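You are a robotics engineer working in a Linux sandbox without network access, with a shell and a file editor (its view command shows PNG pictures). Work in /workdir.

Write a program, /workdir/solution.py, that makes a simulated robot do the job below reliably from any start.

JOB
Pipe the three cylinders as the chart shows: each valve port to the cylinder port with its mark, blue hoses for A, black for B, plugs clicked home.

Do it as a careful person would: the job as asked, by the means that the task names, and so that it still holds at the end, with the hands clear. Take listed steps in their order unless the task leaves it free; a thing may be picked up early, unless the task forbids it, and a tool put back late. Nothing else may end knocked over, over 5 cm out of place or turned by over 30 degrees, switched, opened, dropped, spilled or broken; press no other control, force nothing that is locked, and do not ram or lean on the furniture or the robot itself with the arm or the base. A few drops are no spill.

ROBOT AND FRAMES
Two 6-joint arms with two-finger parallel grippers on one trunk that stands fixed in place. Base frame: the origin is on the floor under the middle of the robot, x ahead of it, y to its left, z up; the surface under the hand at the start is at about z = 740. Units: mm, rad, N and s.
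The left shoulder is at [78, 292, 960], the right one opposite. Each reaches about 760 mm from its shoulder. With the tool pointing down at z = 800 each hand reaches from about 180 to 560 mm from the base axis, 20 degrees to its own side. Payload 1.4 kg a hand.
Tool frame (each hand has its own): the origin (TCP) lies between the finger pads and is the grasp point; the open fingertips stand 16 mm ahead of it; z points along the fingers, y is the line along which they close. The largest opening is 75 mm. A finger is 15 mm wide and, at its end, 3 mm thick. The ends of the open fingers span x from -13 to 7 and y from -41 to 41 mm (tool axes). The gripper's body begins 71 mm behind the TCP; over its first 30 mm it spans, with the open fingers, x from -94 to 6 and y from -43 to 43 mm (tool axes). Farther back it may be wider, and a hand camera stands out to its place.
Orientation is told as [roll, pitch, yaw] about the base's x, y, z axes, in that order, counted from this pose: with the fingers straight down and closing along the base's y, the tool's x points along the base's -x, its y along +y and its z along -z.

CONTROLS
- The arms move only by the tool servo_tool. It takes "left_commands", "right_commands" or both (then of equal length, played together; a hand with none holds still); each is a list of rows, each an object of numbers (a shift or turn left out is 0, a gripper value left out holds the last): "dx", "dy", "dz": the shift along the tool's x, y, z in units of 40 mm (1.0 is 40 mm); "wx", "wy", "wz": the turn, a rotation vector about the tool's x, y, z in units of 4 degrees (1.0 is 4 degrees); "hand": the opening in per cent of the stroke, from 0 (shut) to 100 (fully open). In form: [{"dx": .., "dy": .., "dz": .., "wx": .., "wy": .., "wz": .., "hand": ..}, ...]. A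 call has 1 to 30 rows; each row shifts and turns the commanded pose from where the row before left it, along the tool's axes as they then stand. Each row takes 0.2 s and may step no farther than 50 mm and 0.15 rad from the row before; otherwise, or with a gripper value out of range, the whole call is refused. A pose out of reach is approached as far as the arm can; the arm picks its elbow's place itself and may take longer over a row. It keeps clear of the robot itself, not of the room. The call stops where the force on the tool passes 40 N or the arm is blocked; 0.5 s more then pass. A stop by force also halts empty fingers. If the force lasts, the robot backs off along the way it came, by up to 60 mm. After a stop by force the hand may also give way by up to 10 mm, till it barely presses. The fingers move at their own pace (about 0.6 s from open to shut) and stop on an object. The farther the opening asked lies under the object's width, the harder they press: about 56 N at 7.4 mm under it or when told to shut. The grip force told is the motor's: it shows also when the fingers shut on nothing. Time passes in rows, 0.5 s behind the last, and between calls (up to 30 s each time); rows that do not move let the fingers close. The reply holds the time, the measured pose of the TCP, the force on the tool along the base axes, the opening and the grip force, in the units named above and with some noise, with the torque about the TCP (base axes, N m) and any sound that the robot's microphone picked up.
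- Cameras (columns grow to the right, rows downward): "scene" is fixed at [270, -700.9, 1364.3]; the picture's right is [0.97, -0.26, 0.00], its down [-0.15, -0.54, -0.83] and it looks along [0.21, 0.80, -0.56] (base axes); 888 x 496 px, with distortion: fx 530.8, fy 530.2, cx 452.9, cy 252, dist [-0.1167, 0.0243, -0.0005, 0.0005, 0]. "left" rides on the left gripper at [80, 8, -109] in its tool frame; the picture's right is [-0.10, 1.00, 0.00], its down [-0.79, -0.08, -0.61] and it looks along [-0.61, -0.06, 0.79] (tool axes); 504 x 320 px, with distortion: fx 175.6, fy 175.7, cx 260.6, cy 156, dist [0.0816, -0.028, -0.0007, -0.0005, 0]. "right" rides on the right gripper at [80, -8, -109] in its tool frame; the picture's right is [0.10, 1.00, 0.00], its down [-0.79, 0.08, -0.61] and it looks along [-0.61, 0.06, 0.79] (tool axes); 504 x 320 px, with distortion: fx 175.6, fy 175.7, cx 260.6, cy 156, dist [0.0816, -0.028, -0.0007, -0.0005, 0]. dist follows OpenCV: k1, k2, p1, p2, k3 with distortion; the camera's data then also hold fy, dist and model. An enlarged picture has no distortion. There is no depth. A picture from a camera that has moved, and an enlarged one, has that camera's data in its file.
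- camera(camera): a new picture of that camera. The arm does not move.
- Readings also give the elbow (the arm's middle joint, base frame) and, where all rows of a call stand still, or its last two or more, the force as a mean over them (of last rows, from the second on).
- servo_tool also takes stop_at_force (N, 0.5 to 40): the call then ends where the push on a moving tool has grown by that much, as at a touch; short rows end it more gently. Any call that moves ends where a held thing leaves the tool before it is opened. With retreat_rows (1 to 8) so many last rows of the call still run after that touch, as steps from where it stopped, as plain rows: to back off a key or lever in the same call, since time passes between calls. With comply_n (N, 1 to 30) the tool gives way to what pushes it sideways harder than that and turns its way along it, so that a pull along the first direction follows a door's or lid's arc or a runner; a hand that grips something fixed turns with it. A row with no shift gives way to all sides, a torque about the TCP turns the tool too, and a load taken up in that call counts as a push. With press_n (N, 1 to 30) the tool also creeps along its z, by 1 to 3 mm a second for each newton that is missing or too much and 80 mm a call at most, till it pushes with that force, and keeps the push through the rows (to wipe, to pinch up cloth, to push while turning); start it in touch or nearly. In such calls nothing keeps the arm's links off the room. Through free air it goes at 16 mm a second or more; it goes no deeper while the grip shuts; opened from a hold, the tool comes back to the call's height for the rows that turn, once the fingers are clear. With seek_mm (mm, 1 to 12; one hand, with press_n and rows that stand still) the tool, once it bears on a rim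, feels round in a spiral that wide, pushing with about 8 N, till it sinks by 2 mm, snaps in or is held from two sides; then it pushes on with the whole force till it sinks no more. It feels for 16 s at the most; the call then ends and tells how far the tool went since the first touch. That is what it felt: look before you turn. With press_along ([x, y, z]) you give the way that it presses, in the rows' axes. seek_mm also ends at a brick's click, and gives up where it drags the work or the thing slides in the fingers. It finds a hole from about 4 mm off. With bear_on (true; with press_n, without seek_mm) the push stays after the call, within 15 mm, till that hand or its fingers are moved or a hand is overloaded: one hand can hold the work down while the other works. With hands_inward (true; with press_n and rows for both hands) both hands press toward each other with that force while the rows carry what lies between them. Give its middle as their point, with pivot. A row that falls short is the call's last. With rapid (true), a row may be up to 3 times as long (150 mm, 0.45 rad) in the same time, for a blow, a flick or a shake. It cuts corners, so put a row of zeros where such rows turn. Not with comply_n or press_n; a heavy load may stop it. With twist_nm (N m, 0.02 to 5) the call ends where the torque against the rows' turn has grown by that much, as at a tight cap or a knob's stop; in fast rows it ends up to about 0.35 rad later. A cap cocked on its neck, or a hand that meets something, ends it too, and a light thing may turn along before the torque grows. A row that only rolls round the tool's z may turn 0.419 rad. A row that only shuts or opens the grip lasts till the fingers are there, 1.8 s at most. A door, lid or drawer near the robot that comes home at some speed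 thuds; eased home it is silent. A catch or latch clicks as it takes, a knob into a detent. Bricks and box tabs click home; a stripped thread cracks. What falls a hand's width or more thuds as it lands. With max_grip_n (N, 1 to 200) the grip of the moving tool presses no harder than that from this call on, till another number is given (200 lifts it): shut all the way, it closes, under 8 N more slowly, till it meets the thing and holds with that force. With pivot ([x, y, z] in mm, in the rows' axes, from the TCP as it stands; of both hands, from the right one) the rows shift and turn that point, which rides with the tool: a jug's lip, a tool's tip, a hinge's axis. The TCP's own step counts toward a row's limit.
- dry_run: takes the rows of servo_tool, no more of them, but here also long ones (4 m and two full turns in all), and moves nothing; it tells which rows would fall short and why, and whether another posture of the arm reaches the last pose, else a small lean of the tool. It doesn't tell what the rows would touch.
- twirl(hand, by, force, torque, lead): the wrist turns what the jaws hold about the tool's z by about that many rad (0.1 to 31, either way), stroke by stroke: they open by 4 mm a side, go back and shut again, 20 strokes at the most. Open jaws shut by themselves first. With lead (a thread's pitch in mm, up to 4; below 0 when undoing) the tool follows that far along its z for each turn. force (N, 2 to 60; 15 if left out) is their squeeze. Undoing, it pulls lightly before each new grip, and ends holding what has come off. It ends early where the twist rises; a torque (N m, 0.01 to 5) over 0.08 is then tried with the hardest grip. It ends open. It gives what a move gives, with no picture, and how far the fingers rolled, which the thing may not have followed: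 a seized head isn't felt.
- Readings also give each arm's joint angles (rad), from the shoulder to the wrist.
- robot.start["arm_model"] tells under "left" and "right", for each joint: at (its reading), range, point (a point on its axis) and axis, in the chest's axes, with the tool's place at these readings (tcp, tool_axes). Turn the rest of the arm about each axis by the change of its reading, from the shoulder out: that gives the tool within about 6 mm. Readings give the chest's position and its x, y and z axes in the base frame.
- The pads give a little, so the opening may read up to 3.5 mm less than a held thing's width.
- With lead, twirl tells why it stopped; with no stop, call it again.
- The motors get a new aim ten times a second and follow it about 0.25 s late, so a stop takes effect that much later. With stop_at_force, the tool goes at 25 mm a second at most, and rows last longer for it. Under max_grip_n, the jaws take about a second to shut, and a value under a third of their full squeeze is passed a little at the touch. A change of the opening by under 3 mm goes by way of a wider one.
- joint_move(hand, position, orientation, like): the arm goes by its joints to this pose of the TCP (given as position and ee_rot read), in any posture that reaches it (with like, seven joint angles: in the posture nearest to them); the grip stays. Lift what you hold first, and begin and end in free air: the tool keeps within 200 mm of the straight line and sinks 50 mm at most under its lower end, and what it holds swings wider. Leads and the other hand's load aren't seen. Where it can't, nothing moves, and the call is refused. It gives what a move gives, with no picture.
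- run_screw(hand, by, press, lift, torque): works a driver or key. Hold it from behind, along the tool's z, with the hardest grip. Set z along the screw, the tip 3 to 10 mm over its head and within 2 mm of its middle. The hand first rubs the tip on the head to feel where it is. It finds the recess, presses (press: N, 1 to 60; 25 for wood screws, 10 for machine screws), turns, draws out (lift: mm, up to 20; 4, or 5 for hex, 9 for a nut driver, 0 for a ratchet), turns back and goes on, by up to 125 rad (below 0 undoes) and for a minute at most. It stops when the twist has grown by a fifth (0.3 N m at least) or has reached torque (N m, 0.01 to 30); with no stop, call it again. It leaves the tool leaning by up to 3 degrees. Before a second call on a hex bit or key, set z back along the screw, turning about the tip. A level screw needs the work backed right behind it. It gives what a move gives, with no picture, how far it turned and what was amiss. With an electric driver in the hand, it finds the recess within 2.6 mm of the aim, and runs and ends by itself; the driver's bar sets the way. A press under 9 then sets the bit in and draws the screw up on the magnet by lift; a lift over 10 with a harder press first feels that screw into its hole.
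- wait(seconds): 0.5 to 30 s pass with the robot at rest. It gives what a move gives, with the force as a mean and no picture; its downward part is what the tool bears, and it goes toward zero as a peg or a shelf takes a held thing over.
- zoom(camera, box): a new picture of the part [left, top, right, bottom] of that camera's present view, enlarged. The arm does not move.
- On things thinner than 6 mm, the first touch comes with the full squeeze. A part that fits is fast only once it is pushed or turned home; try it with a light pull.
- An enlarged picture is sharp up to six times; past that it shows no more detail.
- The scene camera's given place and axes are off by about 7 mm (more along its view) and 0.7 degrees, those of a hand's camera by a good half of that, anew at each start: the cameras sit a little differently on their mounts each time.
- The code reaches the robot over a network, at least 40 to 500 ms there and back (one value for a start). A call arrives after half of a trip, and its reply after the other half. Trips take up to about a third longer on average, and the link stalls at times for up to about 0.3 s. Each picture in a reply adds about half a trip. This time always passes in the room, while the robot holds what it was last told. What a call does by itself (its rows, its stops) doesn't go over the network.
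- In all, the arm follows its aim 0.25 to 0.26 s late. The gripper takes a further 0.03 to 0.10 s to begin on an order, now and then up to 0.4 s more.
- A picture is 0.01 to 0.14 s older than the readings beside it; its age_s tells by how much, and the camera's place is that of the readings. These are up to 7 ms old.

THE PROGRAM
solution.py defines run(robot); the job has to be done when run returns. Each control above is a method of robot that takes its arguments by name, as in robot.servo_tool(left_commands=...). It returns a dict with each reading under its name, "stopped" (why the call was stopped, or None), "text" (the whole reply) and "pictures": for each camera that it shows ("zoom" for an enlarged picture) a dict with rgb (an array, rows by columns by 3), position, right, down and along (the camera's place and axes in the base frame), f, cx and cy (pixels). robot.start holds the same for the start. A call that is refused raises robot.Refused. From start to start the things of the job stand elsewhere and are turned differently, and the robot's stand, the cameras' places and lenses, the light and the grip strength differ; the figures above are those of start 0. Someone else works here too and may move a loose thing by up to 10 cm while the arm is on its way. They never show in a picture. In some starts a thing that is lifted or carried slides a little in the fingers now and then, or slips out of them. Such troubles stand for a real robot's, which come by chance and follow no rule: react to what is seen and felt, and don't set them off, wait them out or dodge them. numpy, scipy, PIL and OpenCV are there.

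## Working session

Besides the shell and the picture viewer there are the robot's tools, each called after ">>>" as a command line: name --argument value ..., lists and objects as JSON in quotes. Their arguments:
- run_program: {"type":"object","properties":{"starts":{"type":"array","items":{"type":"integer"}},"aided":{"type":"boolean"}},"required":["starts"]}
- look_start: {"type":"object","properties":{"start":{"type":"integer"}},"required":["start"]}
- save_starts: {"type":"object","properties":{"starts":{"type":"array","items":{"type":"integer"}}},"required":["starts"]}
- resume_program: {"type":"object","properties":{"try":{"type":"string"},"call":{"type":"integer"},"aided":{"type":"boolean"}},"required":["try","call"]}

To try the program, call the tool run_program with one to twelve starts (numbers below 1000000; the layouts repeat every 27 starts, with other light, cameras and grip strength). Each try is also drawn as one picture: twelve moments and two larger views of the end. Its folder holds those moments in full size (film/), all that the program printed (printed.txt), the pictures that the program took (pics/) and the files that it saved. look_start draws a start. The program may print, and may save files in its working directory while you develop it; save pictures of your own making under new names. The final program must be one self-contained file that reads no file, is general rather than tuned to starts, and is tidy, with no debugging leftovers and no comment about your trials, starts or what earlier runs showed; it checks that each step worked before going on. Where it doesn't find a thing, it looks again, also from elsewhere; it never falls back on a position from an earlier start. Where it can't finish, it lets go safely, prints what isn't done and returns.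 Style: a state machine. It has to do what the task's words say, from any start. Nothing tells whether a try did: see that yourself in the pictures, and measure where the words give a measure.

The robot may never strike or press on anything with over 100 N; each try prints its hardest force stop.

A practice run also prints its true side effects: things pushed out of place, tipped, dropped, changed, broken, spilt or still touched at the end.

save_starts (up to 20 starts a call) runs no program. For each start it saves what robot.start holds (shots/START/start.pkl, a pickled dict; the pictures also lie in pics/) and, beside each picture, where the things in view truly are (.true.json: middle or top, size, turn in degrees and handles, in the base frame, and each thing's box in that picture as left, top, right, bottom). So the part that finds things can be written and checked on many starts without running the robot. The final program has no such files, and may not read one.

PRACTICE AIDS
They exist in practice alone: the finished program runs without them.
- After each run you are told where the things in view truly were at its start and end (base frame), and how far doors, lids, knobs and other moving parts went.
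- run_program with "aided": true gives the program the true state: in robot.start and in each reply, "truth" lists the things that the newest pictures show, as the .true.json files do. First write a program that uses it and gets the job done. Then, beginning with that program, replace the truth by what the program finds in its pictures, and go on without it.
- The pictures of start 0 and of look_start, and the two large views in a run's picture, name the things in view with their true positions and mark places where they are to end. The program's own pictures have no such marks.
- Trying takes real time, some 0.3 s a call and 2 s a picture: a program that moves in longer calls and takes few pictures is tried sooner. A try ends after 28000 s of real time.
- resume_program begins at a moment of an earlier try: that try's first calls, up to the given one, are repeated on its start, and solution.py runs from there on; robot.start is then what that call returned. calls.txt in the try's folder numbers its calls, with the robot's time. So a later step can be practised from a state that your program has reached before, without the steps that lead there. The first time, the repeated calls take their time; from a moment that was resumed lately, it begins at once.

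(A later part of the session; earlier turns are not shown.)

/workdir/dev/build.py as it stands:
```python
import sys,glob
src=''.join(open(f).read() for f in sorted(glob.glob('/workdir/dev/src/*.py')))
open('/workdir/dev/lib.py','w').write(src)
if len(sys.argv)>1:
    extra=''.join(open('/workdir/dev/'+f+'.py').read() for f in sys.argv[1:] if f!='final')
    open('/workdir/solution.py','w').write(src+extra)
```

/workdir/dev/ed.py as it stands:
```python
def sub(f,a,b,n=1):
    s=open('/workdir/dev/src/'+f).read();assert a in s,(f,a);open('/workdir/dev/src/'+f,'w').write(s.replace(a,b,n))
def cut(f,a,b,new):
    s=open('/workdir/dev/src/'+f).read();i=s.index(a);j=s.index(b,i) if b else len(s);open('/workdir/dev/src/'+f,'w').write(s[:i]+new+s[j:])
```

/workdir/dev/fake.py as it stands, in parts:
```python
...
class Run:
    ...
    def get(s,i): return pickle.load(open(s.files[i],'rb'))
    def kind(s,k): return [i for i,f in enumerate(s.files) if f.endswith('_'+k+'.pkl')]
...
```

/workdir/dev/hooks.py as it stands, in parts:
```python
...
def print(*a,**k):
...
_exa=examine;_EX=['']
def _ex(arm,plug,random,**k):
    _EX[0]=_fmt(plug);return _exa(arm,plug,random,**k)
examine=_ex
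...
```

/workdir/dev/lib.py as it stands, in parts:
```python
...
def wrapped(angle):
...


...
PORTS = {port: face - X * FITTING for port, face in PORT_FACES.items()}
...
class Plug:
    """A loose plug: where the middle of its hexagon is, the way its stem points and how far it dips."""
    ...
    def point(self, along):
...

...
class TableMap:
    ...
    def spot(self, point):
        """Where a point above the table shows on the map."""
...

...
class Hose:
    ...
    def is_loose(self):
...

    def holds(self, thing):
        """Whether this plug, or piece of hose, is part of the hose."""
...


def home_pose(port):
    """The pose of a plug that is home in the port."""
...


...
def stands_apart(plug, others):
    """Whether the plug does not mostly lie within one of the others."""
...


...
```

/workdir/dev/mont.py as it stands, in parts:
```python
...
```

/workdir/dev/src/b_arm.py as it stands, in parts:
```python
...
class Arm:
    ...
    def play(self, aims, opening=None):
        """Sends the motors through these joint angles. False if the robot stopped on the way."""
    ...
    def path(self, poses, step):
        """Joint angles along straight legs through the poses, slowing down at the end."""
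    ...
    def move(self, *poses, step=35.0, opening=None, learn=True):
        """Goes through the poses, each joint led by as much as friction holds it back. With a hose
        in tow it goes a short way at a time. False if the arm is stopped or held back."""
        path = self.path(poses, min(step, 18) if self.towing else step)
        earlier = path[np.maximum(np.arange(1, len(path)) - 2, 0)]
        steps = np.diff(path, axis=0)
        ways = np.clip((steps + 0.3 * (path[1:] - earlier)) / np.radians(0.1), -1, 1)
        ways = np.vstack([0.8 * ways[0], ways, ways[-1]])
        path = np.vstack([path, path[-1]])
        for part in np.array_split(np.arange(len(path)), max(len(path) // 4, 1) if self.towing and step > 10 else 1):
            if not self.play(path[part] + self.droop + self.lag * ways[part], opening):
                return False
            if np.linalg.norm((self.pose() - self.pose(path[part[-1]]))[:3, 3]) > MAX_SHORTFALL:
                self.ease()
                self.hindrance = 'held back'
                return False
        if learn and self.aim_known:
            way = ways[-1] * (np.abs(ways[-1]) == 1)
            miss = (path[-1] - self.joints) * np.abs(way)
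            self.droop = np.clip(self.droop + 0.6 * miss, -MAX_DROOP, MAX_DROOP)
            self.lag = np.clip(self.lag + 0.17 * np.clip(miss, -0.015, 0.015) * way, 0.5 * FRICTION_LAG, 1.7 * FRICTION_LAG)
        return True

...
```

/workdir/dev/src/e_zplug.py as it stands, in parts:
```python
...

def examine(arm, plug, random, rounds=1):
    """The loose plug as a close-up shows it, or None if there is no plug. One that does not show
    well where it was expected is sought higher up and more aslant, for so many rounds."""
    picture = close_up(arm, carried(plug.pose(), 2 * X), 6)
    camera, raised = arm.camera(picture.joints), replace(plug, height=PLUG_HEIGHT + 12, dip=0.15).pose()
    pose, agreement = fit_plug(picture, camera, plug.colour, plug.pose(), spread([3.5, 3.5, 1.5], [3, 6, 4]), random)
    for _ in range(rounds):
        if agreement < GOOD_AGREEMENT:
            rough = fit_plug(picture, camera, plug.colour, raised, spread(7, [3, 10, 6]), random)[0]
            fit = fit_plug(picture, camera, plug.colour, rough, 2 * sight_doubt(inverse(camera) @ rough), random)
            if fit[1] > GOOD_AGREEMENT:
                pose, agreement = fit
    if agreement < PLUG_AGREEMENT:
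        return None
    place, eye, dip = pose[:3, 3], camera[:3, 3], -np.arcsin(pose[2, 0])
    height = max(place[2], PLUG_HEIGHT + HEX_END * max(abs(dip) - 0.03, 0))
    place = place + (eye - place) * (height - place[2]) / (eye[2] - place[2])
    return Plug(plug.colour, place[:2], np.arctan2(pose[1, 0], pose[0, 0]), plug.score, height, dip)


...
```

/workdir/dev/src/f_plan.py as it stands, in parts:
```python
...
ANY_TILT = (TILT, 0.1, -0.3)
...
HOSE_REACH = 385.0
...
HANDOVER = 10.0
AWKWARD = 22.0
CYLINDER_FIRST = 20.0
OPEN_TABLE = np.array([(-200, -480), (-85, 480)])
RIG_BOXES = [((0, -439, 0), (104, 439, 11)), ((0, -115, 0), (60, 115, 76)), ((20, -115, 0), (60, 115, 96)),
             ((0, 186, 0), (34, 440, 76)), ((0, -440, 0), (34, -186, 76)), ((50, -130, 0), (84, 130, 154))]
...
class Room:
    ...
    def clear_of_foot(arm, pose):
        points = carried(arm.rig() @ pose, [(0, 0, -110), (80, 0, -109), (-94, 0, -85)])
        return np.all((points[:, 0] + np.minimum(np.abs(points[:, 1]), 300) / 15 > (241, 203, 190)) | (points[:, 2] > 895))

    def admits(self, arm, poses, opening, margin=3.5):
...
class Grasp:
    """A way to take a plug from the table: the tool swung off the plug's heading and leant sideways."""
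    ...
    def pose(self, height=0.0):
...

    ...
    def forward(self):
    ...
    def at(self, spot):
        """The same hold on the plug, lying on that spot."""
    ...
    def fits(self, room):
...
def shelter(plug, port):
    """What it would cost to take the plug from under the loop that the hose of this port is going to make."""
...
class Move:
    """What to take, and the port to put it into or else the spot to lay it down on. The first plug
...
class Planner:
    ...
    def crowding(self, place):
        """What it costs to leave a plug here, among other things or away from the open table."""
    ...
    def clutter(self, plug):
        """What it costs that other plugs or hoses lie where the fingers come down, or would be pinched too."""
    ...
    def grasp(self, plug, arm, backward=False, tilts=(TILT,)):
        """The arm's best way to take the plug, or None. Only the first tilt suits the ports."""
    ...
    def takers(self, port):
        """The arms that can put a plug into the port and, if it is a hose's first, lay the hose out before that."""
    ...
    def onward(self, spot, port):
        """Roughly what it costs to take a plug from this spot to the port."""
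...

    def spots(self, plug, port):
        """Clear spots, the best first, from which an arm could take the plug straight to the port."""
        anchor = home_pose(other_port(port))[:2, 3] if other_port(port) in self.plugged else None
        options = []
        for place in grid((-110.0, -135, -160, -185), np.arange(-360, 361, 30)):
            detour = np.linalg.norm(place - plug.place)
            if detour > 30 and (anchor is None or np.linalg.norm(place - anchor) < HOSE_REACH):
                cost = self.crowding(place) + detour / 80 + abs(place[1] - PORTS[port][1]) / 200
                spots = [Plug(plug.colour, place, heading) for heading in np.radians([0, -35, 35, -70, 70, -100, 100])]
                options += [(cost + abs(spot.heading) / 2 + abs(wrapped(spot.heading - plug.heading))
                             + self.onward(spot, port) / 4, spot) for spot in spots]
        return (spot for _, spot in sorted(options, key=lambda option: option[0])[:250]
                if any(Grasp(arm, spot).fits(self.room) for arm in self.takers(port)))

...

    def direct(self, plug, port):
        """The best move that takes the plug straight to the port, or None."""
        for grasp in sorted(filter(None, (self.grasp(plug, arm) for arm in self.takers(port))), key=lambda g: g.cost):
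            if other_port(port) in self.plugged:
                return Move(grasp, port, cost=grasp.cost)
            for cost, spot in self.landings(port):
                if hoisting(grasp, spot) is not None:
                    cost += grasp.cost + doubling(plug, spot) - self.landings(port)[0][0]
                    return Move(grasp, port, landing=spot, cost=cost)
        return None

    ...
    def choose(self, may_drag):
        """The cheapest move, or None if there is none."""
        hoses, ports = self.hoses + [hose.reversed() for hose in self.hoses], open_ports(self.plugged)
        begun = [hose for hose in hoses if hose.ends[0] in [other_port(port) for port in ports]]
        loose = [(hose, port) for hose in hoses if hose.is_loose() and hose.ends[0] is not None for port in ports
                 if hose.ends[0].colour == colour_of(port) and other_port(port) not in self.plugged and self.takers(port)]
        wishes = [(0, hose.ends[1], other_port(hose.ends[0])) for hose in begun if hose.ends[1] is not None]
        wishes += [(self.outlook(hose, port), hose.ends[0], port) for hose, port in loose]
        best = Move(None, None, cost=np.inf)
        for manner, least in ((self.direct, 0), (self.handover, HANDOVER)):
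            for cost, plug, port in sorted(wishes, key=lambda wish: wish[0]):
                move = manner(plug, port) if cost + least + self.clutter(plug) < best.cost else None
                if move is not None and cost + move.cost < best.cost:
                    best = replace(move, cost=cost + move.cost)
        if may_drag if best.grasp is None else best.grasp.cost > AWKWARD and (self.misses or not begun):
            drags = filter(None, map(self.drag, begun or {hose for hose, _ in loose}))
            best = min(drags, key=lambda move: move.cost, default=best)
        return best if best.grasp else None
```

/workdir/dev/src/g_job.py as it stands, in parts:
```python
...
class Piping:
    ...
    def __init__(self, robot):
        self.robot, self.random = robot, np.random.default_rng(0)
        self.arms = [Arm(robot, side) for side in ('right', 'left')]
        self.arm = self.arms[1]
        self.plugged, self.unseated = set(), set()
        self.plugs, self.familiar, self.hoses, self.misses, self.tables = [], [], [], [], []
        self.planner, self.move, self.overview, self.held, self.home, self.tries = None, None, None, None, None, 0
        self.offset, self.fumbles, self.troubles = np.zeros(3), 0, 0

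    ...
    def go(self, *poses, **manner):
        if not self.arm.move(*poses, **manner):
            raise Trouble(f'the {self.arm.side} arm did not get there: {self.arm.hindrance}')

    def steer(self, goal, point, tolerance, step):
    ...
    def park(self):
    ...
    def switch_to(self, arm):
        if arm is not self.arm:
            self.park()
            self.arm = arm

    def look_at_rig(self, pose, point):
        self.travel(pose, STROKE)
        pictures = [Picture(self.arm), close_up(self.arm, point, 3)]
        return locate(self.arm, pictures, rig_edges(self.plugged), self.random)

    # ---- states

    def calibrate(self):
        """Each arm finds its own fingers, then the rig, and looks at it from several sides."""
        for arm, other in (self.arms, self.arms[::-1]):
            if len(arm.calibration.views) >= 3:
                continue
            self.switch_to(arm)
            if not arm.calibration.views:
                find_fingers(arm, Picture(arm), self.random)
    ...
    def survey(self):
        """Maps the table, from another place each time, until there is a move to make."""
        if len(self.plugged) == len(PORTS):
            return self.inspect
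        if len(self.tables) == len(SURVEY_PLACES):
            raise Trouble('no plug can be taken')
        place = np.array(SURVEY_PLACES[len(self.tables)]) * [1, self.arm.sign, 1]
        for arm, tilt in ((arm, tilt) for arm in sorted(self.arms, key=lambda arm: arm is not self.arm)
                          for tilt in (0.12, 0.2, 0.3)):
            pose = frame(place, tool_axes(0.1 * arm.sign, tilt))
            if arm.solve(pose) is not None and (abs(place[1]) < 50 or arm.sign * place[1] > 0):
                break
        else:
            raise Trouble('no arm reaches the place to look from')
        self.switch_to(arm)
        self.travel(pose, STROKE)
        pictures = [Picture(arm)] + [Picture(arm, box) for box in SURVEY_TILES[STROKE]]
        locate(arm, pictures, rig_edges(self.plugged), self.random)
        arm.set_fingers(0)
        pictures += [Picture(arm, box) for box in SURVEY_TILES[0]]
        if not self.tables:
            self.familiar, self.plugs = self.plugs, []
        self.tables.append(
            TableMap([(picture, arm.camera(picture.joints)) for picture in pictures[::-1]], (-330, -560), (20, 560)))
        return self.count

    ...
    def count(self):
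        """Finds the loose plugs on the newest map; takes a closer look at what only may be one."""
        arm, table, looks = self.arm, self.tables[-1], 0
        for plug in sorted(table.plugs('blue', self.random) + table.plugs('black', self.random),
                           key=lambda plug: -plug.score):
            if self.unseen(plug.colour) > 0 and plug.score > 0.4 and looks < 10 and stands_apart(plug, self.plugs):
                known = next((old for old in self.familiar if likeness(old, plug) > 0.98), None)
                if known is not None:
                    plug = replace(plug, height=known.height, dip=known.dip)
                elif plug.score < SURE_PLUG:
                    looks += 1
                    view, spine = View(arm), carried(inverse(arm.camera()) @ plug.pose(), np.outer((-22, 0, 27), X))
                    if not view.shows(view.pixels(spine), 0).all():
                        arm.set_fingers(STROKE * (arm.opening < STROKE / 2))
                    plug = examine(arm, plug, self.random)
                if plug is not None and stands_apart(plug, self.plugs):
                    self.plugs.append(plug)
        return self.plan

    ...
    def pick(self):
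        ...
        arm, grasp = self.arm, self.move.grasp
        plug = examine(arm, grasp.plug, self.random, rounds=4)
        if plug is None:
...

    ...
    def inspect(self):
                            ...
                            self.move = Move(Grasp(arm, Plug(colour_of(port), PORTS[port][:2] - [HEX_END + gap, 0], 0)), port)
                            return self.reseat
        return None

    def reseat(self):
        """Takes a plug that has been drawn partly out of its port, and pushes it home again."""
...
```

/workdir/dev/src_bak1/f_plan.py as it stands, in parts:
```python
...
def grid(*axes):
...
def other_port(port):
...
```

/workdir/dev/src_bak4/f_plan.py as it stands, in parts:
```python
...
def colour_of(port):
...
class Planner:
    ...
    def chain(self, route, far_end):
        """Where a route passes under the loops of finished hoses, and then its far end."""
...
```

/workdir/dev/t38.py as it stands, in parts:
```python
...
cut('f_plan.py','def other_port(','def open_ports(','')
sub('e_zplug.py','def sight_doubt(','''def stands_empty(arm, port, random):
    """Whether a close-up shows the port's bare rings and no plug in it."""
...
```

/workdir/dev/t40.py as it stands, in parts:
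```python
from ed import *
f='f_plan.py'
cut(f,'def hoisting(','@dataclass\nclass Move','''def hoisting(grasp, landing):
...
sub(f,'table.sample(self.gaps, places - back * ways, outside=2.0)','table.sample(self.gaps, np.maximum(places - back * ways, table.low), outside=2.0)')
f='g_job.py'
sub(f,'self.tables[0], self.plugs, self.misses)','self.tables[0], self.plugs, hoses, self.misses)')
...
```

```bash
cd /workdir/dev; cat > /tmp/e.py <<'E'
import sys;sys.path.insert(0,'/workdir/dev')
from ed import *
sub('g_job.py','''        if arm is not self.arm:
            self.park()
            self.arm = arm
''','''        """Parks the working arm and goes on with this one, whose aim a stop of the other may have reset."""
        if arm is not self.arm:
            self.park()
            self.arm, arm.aim_known = arm, False
''')
sub('b_arm.py','''            if not self.play(path[part] + self.droop + self.lag * ways[part], opening):
                return False
''','''            played = self.play(path[part] + self.droop + self.lag * ways[part], opening)
            if not played and 'blocked;' not in self.hindrance:
                return False
''')
sub('b_arm.py','''        in tow it goes a short way at a time. False if the arm is stopped or held back."""''','''        in tow it goes a short way at a time. False if the arm is held back, or stopped for more than trailing."""''')
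sub('f_plan.py','''        return np.all((points[:, 0] + np.minimum(np.abs(points[:, 1]), 300) / 15 > (241, 203, 190)) | (points[:, 2] > 895))
''','''        ahead = points[:, 0] + np.minimum(np.abs(points[:, 1]), 300) / 15 > (241, 203, 190)
        off_shoulder = np.linalg.norm((points - arm.chain.points[0])[:, :2], axis=1) > 132
        return np.all(ahead & off_shoulder | (points[:, 2] > 895))
''')
sub('g_job.py','''        arm, table, looks = self.arm, self.tables[-1], 0
''','''        arm, table, looks = self.arm, self.tables[-1], 0
        fitted = [Plug(colour_of(port), table.spot(home_pose(port)[:3, 3]), 0) for port in self.plugged]
''')
sub('g_job.py',"looks < 10 and stands_apart(plug, self.plugs):","looks < 10 and stands_apart(plug, self.plugs + fitted):")
sub('g_job.py',"plug = examine(arm, plug, self.random)","plug = self.examine(plug, rounds=1)")
sub('g_job.py',"plug = examine(arm, grasp.plug, self.random, rounds=4)","plug = self.examine(grasp.plug, rounds=4)")
sub('g_job.py','''    # ---- states
''','''    def examine(self, plug, rounds):
        """The plug as a close-up shows it; None if there is none, or only one that is home in its port."""
        plug = examine(self.arm, plug, self.random, rounds)
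        if plug is None or any(np.linalg.norm((plug.pose() - home_pose(port))[:3, 3]) < 16 for port in self.plugged):
            return None
        return plug

    # ---- states
''')
sub('e_zplug.py',"def examine(arm, plug, random, rounds=1):","def examine(arm, plug, random, rounds):")
sub('g_job.py','''        if len(self.plugged) == len(PORTS):
            return self.inspect''','''        if len(self.plugged) == len(PORTS) or self.tugged:
            return self.inspect''')
sub('g_job.py','''                            return self.reseat
        return None
''','''                            return self.reseat
        self.tugged = False
        return None if len(self.plugged) == len(PORTS) else self.survey
''')
sub('g_job.py',"self.plugged, self.unseated = set(), set()","self.plugged, self.unseated, self.tugged = set(), set(), False")
sub('g_job.py','''        if not self.arm.move(*poses, **manner):
            raise''','''        if not self.arm.move(*poses, **manner):
            self.tugged |= self.arm.towing and self.arm.opening > 2 and bool(self.plugged)
            raise''')
E
python3 /tmp/e.py; sed -i 's/^def _ex(arm,plug,random,\*\*k):/def _ex(arm,plug,*a):/; s/return _exa(arm,plug,random,\*\*k)/return _exa(arm,plug,*a)/' hooks.py; python3 build.py; for s in 25 26 30; do grep -E "^(PLAN|HOME|[a-z_]+: )" ../runs/034_start$s/dev.txt | cut -c1-135 | sed 's/|[01]\.[0-9]*//g' | grep -B1 -A2 DRAG | grep -v HOME | awk -v s=$s '{print s, $0}' ; done
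```

```text
25 PLAN 29s right blu(-161,-134,-82) sw 180 ln 0 t 30 gc 0.0 -> DRAG blu(-120,-197,-76) c 3 land blu(-120,-197,-76) pic 261
25 PLAN 10s right blu(-151,-119,-90) sw 180 ln 0 t 30 gc 0.0 -> DRAG blu(-120,-195,-76) c 4 land blu(-120,-195,-76) pic 308
25 PLAN 8s right blu(-144,-105,-89) sw 180 ln 0 t 30 gc 0.0 -> DRAG blu(-120,-72,-70) c 4 land blu(-120,-72,-70) pic 357
25 PLAN 11s right bla(-202,-88,-86) sw 180 ln 0 t 30 gc 0.0 -> DRAG bla(-120,-160,-86) c 5 land bla(-120,-160,-86) pic 396
25 PLAN 7s right bla(-86,-253,-48) sw 0 ln 0 t 30 gc 0.0 -> v2B None c 8 land bla(-180,-384,-90) pic 447
25 pick: the fingers shut to 4 mm, not on the plug alone
26 PLAN 24s right blu(-143,-204,-88) sw 0 ln 0 t 30 gc 0.0 -> DRAG blu(-160,-269,-92) c 4 land blu(-160,-269,-92) pic 350
26 PLAN 7s right blu(-169,-279,11) sw 0 ln 0 t 30 gc 0.0 -> DRAG blu(-160,-286,-95) c 4 land blu(-160,-286,-95) pic 385
26 drag: the fingers shut to 20 mm, not on one hose
26 PLAN 33s right blu(-186,-278,-43) sw 0 ln 0 t 30 gc 0.0 -> DRAG blu(-160,-289,-95) c 4 land blu(-160,-289,-95) pic 404
26 PLAN 4s right bla(-37,-189,-63) sw 24 ln 12 t 30 gc 6.3 -> v2B None c 28 land bla(-130,-384,-90) pic 417
26 pick: the fingers shut to 18 mm, not on the plug alone
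26 PLAN 24s right blu(-171,-316,-32) sw 0 ln 0 t 30 gc 0.0 -> DRAG blu(-160,-326,-96) c 4 land blu(-160,-326,-96) pic 430
26 PLAN 9s right bla(-60,-146,-51) sw 0 ln 0 t 30 gc 0.0 -> DRAG bla(-120,-153,-85) c 4 land bla(-120,-153,-85) pic 481
26 PLAN 2s right bla(-116,-197,-76) sw 0 ln 0 t 30 gc 0.0 -> v2B None c 29 land bla(-105,-384,-90) pic 494
30 PLAN 15s left bla(-57,269,77) sw 0 ln 0 t 30 gc 0.0 -> DRAG bla(-120,308,92) c 3 land bla(-120,308,92) pic 344
30 PLAN 10s right bla(-99,-27,-92) sw 180 ln 0 t 30 gc 0.0 -> DRAG bla(-160,21,-103) c 2 land bla(-160,21,-103) pic 363
30 PLAN 2s left bla(-178,-23,-100) sw 0 ln 0 t 30 gc 1.1 -> v2B bla(-110,-30,-35) c 19  pic 376
30 PLAN 5s right bla(-104,-31,-41) sw 0 ln 0 t 30 gc 3.0 -> v2B None c 11 land bla(-180,-384,-90) pic 391
```

```bash
cd /workdir/dev; python3 pw.py 034_start25:261 034_start25:308 034_start25:357 034_start25:396 034_start25:447 034_start26:350 034_start26:385 034_start26:417 034_start30:344 034_start30:363 2>&1 | cut -c1-170 | paste - -
```

```text
034_start25:261	  -> blu(-161,-134,-82) None r sw180 t30 gc0 blu(-120,-197,-76) c3 11s
034_start25:308	  -> blu(-151,-124,-91) None r sw180 t30 gc0 blu(-120,-195,-76) c4 6s
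034_start25:357	  -> blu(-144,-110,-89) None r sw180 t30 gc0 blu(-120,-72,-70) c4 5s
034_start25:396	  -> bla(-202,-88,-86) None r sw180 t30 gc0 bla(-120,-160,-86) c5 7s
034_start25:447	  -> bla(-86,-253,-48) v2B r sw0 t30 gc0 bla(-180,-384,-90) c8 2s
034_start26:350	  -> blu(-143,-204,-88) None r sw0 t30 gc0 blu(-160,-269,-92) c4 12s
034_start26:385	  -> blu(-169,-279,11) None r sw0 t30 gc0 blu(-160,-286,-95) c4 8s
034_start26:417	  -> bla(-37,-189,-63) v2B r sw24 t30 gc6 bla(-130,-384,-90) c28 2s
034_start30:344	  -> bla(-57,269,77) None l sw0 t30 gc0 bla(-120,308,92) c3 4s
034_start30:363	  -> bla(-99,-27,-92) None r sw180 t30 gc0 bla(-160,21,-103) c2 3s
```

View /workdir/v/a.png

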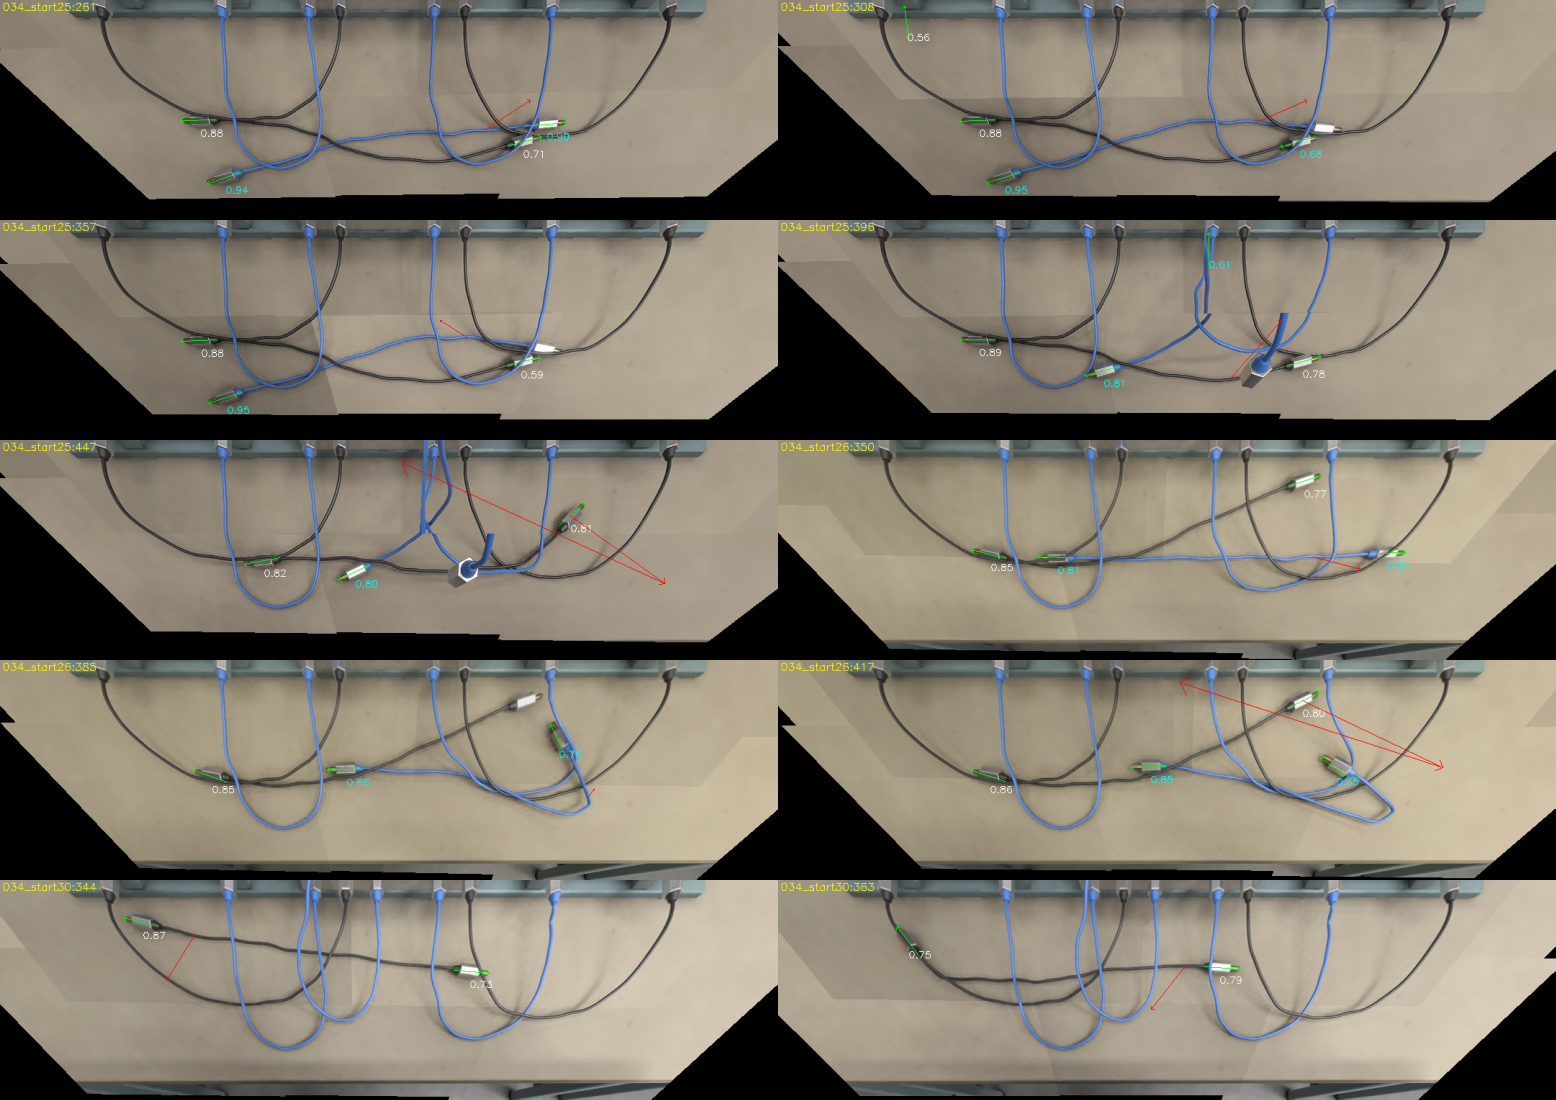

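```bash
cd /workdir/dev; python3 pw.py 034_start25:261v 034_start26:350v 034_start30:344v 2>&1 | cut -c1-170; python3 - <<'E'
from fake import *
for r in ('25','26','30'):
    R=Run('034_start'+r);print(r,R.get(R.kind('loc')[-1])['values'][:4])
E
```

```text
034_start25:261
   blu(-227,226,108) v2A out 43 land 3 | D - | H l sw-12 t6 gc3 blu(-185,300,100) c13
   bla(-148,261,91) v2B out 8 land 3 | D r sw12 t30 gc39 bla(-180,-384,-90) c47 | H l sw0 t30 gc26 bla(-110,30,0) c40
   blu(-153,-220,-86) v2A out 43 land 3 | D l sw0 t30 gc42 blu(-160,384,90) c49 | H r sw0 t30 gc34 blu(-110,0,0) c48
   bla(-177,-187,-76) v2B out 8 land 3 | D r sw12 t30 gc35 bla(-180,-384,-90) c35 | H r sw12 t30 gc35 bla(-110,-270,-70) c45
  -> blu(-161,-134,-82) None r sw180 t30 gc0 blu(-120,-197,-76) c3 8s
034_start26:350
   blu(-137,-306,-89) v2A out 42 land 3 | D - | H r sw0 t30 gc26 blu(-185,-30,0) c42
   bla(-140,244,76) v2B out 37 land 3 | D r sw0 t30 gc28 bla(-180,-384,-90) c36 | H l sw0 t30 gc26 bla(-185,300,35) c46
   blu(-144,151,89) v2A out 42 land 3 | D l sw-24 t30 gc37 blu(-130,384,90) c37 | H r sw0 t30 gc35 blu(-185,300,70) c45
   bla(-38,-191,-71) v2B out 37 land 3 | D - | H -
  -> blu(-143,-204,-88) None r sw0 t30 gc0 blu(-160,-269,-92) c4 10s
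034_start30:344
   bla(-40,341,76) v2B out 5 land 3 | D - | H -
   bla(-108,-113,-95) v2B out 5 land 3 | D r sw24 t30 gc34 bla(-180,-384,-90) c34 | H r sw24 t30 gc34 bla(-160,-30,-35) c45
  -> bla(-57,269,77) None l sw0 t30 gc0 bla(-120,308,92) c3 3s
25 [518.5   -3.4  737.09  -0.  ]
26 [ 517.62 -101.71  737.55    0.01]
30 [469.17 -43.13 735.4   -0.01]
```

```bash
cd /workdir/dev; cat > /tmp/e.py <<'E'
import sys;sys.path.insert(0,'/workdir/dev')
from ed import *
cut('f_plan.py','    def spots(self','    def direct(','''    def spots(self, plug, port, later):
        """Clear spots, the best first: those from which an arm could take the plug straight to the port,
        or, if it is to be taken later, those that no loop is going to cover."""
        anchor = home_pose(other_port(port))[:2, 3] if other_port(port) in self.plugged else None
        options = []
        for place in grid((-110.0, -135, -160, -185), np.arange(-360, 361, 30)):
            spots = [Plug(plug.colour, place, heading) for heading in np.radians([0, -35, 35, -70, 70, -100, 100])]
            detour, backing = np.linalg.norm(place - plug.place), (plug.place - place) @ (plug.point(1) - plug.place)
            if (detour > 30 and (anchor is None or np.linalg.norm(place - anchor) < HOSE_REACH)
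                    and not (later and any(shelter(spots[0], end) for end in PORTS if end[1] != port[1]))):
                cost = self.crowding(place) + (detour + later * max(backing, 0)) / 80 + abs(place[1] - PORTS[port][1]) / 200
                options += [(cost + abs(spot.heading) / 2 + abs(wrapped(spot.heading - plug.heading))
                             + self.onward(spot, port) / 4, spot) for spot in spots]
        return (spot for _, spot in sorted(options, key=lambda option: option[0])[:250]
                if later or any(Grasp(arm, spot).fits(self.room) for arm in self.takers(port)))

    def handover(self, plug, port, grasps=None, later=False):
        """A move that lays the plug down where an arm can take it on to the port, or None."""
        grasps = grasps or [self.grasp(plug, arm, backward, ANY_TILT) for backward in (False, True) for arm in self.arms]
        grasps = sorted(filter(None, grasps), key=lambda grasp: grasp.cost + 5 * (not grasp.forward()))
        for spot in self.spots(plug, port, later) if grasps else ():
            for grasp in grasps:
                if grasp.at(spot).fits(self.room):
                    return Move(grasp, port, spot, cost=HANDOVER + grasp.cost + self.onward(spot, port))
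        return None

    def precaution(self, move):
        """A move that lays a plug aside if, once this move's loop is made, its hose would have none free; or None."""
        moves = []
        for hose in self.hoses:
            plugs = list(filter(None, hose.ends))
            if hose.is_loose() and not hose.holds(move.grasp.plug) and all(
                    any(shelter(plug, port) > AWKWARD / 2 for port in (*self.plugged, move.port)) for plug in plugs):
                last = next(port for port in UPPER_VALVES if colour_of(port) == plugs[0].colour)
                moves += [self.handover(plug, last, later=True) for plug in plugs]
        return min((move for move in moves if move and move.grasp.cost < AWKWARD), key=lambda move: move.cost, default=None)

''')
sub('f_plan.py',"CYLINDER_FIRST = 20.0\n","CYLINDER_FIRST = 20.0\nUPPER_VALVES = (('valve', '2A'), ('valve', '2B'))\n")
cut('f_plan.py','        best = Move(None, None, cost=np.inf)',None,'''        best = Move(None, None, cost=np.inf)
        for manner, least in ((self.direct, 0), (self.handover, HANDOVER)):
            for cost, plug, port in sorted(wishes, key=lambda wish: wish[0]):
                move = manner(plug, port) if cost + least + self.clutter(plug) < best.cost else None
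                if move is not None:
                    move.cost += cost + 2 * AWKWARD * (move.grasp.cost > AWKWARD)
                    best = min(best, move, key=lambda move: move.cost)
        if may_drag if best.grasp is None else best.grasp.cost > AWKWARD and (self.misses or not begun):
            drags = filter(None, map(self.drag, begun or {hose for hose, _ in loose}))
            best = min(drags, key=lambda move: move.cost, default=best)
        if best.port and best.landing and len(self.misses) < 4:
            return self.precaution(best) or best
        return best if best.grasp else None


''')
E
python3 /tmp/e.py; python3 build.py; for s in 25 26 30; do grep -E "^PLAN.*None.*land" ../runs/034_start$s/dev.txt | head -4| awk -v s=$s '{printf "034_start%s:%s ", s, $NF}'; done > /tmp/l; python3 pw.py $(cat /tmp/l) 2>&1 | cut -c1-170 | paste - -
```

```text
034_start25:54	  -> bla(-44,-145,-88) v3B r sw12 t30 gc1 bla(-105,-460,-90) c33 17s
034_start25:106	  -> bla(-148,259,94) v2B l sw-12 t30 gc1 bla(-160,330,0) c21 9s
034_start25:156	  -> bla(-179,-187,-77) v2B r sw12 t30 gc20 bla(-185,-360,-70) c30 10s
034_start25:211	  -> bla(-180,-188,-77) v2B r sw12 t30 gc19 bla(-110,-270,-70) c30 6s
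034_start26:62	  -> blu(-93,-296,-93) v3A r sw0 t30 gc0 blu(-105,-422,-90) c28 8s
034_start26:112	  -> bla(-102,-107,-91) v3B r sw0 t30 gc0 bla(-105,-460,-90) c29 7s
034_start26:211	  -> bla(-189,287,92) v1B l sw-12 t30 gc1 bla(-105,422,90) c42 11s
034_start26:298	  -> blu(-179,305,71) v1A l sw0 t30 gc0 blu(-125,425,90) c46 10s
034_start30:64	  -> blu(-58,-335,-93) v3A r sw0 t30 gc0 blu(-105,-422,-90) c29 7s
034_start30:137	  -> bla(-91,-156,-49) v3B r sw0 t30 gc0 bla(-105,-460,-90) c28 7s
034_start30:189	  -> bla(-37,342,81) v2B l sw0 t30 gc4 bla(-135,360,0) c23 21s
034_start30:244	  -> blu(-121,173,97) v1A l sw-24 t30 gc3 blu(-125,425,90) c29 7s
```

View /workdir/v/a.png

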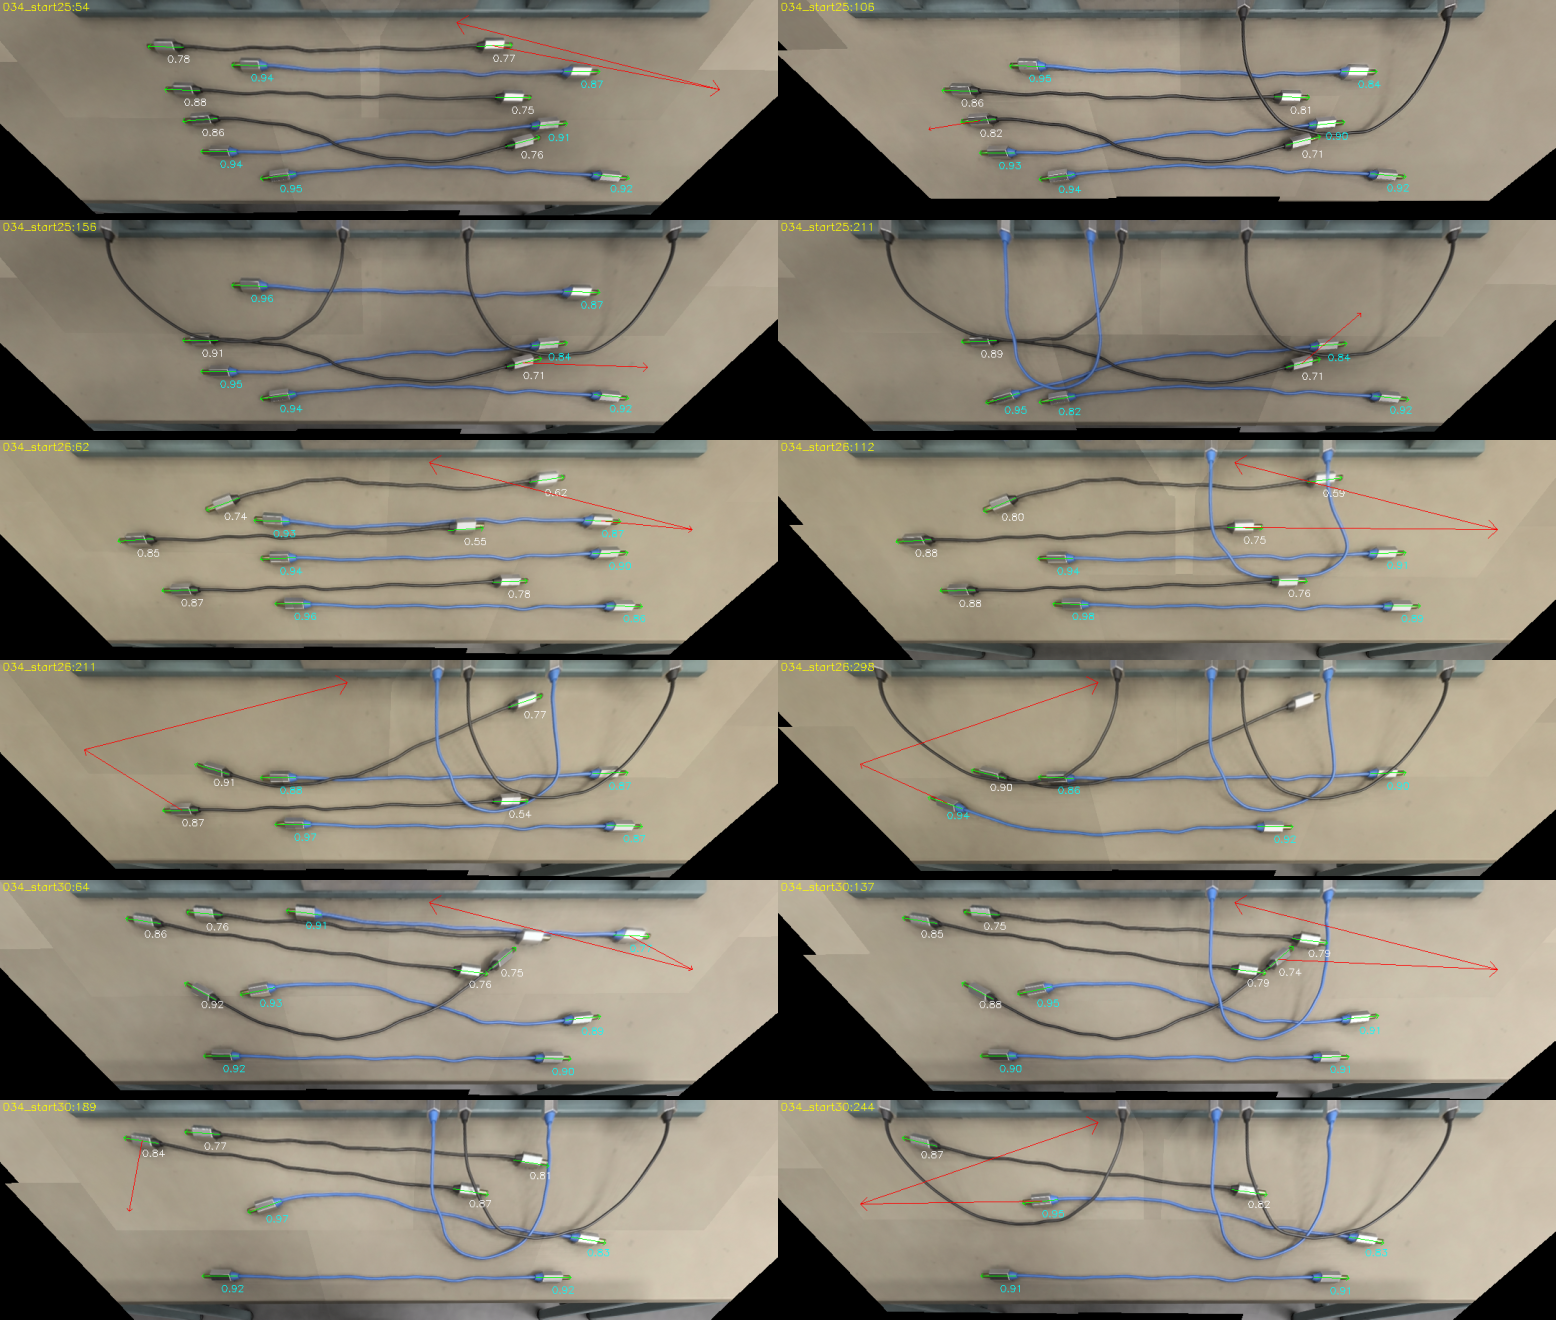

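```bash
cd /workdir/dev; ls; wc -l src/*; cat build.py; cat lim.py
```

```text
ba.py
ba2.py
ba3.py
base0.py
base1.py
build.py
dv.py
ed.py
exp1.py
exp2.py
exp3.py
fake.py
fm.py
fv.py
gs.py
held_data.py
hooks.py
hv.py
ins.py
kf.py
kf2.py
kf3.py
kin.py
ld.py
lg
lib.py
lim.py
lv.py
mont.py
mv.py
one.py
pl.py
pre_ins.py
probe.py
pw.py
r1.py
r2.py
rv.py
sc.py
scene.py
src
src_bak1
src_bak2
src_bak3
src_bak4
src_bak5
src_bak6
src_bak7
st.py
sv.py
t1.py
t10.py
t11.py
t12.py
t13.py
t14.py
t15.py
t16.py
t17.py
t18.py
t19.py
t2.py
t20.py
t21.py
t22.py
t23.py
t24.py
t25.py
t26.py
t27.py
t28.py
t29.py
t3.py
t30.py
t31.py
t32.py
t33.py
t34.py
t35.py
t36.py
t37.py
t38.py
t39.py
t4.py
t40.py
t41.py
t42.py
t43.py
t44.py
t45.py
t46.py
t47.py
t48.py
t49.py
t5.py
t50.py
t51.py
t52.py
t53.py
t54.py
t55.py
t56.py
t57.py
t58.py
t59.py
t6.py
t7.py
t8.py
t9.py
    96 src/a_geom.py
   237 src/b_arm.py
   205 src/c_see.py
   155 src/d_rig.py
   306 src/e_table.py
   130 src/e_zplug.py
   387 src/f_plan.py
   449 src/g_job.py
  1965 total
import sys,glob
src=''.join(open(f).read() for f in sorted(glob.glob('/workdir/dev/src/*.py')))
open('/workdir/dev/lib.py','w').write(src)
if len(sys.argv)>1:
    extra=''.join(open('/workdir/dev/'+f+'.py').read() for f in sys.argv[1:] if f!='final')
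    open('/workdir/solution.py','w').write(src+extra)
MAX_TROUBLES=8;MAX_MOVES=14
```

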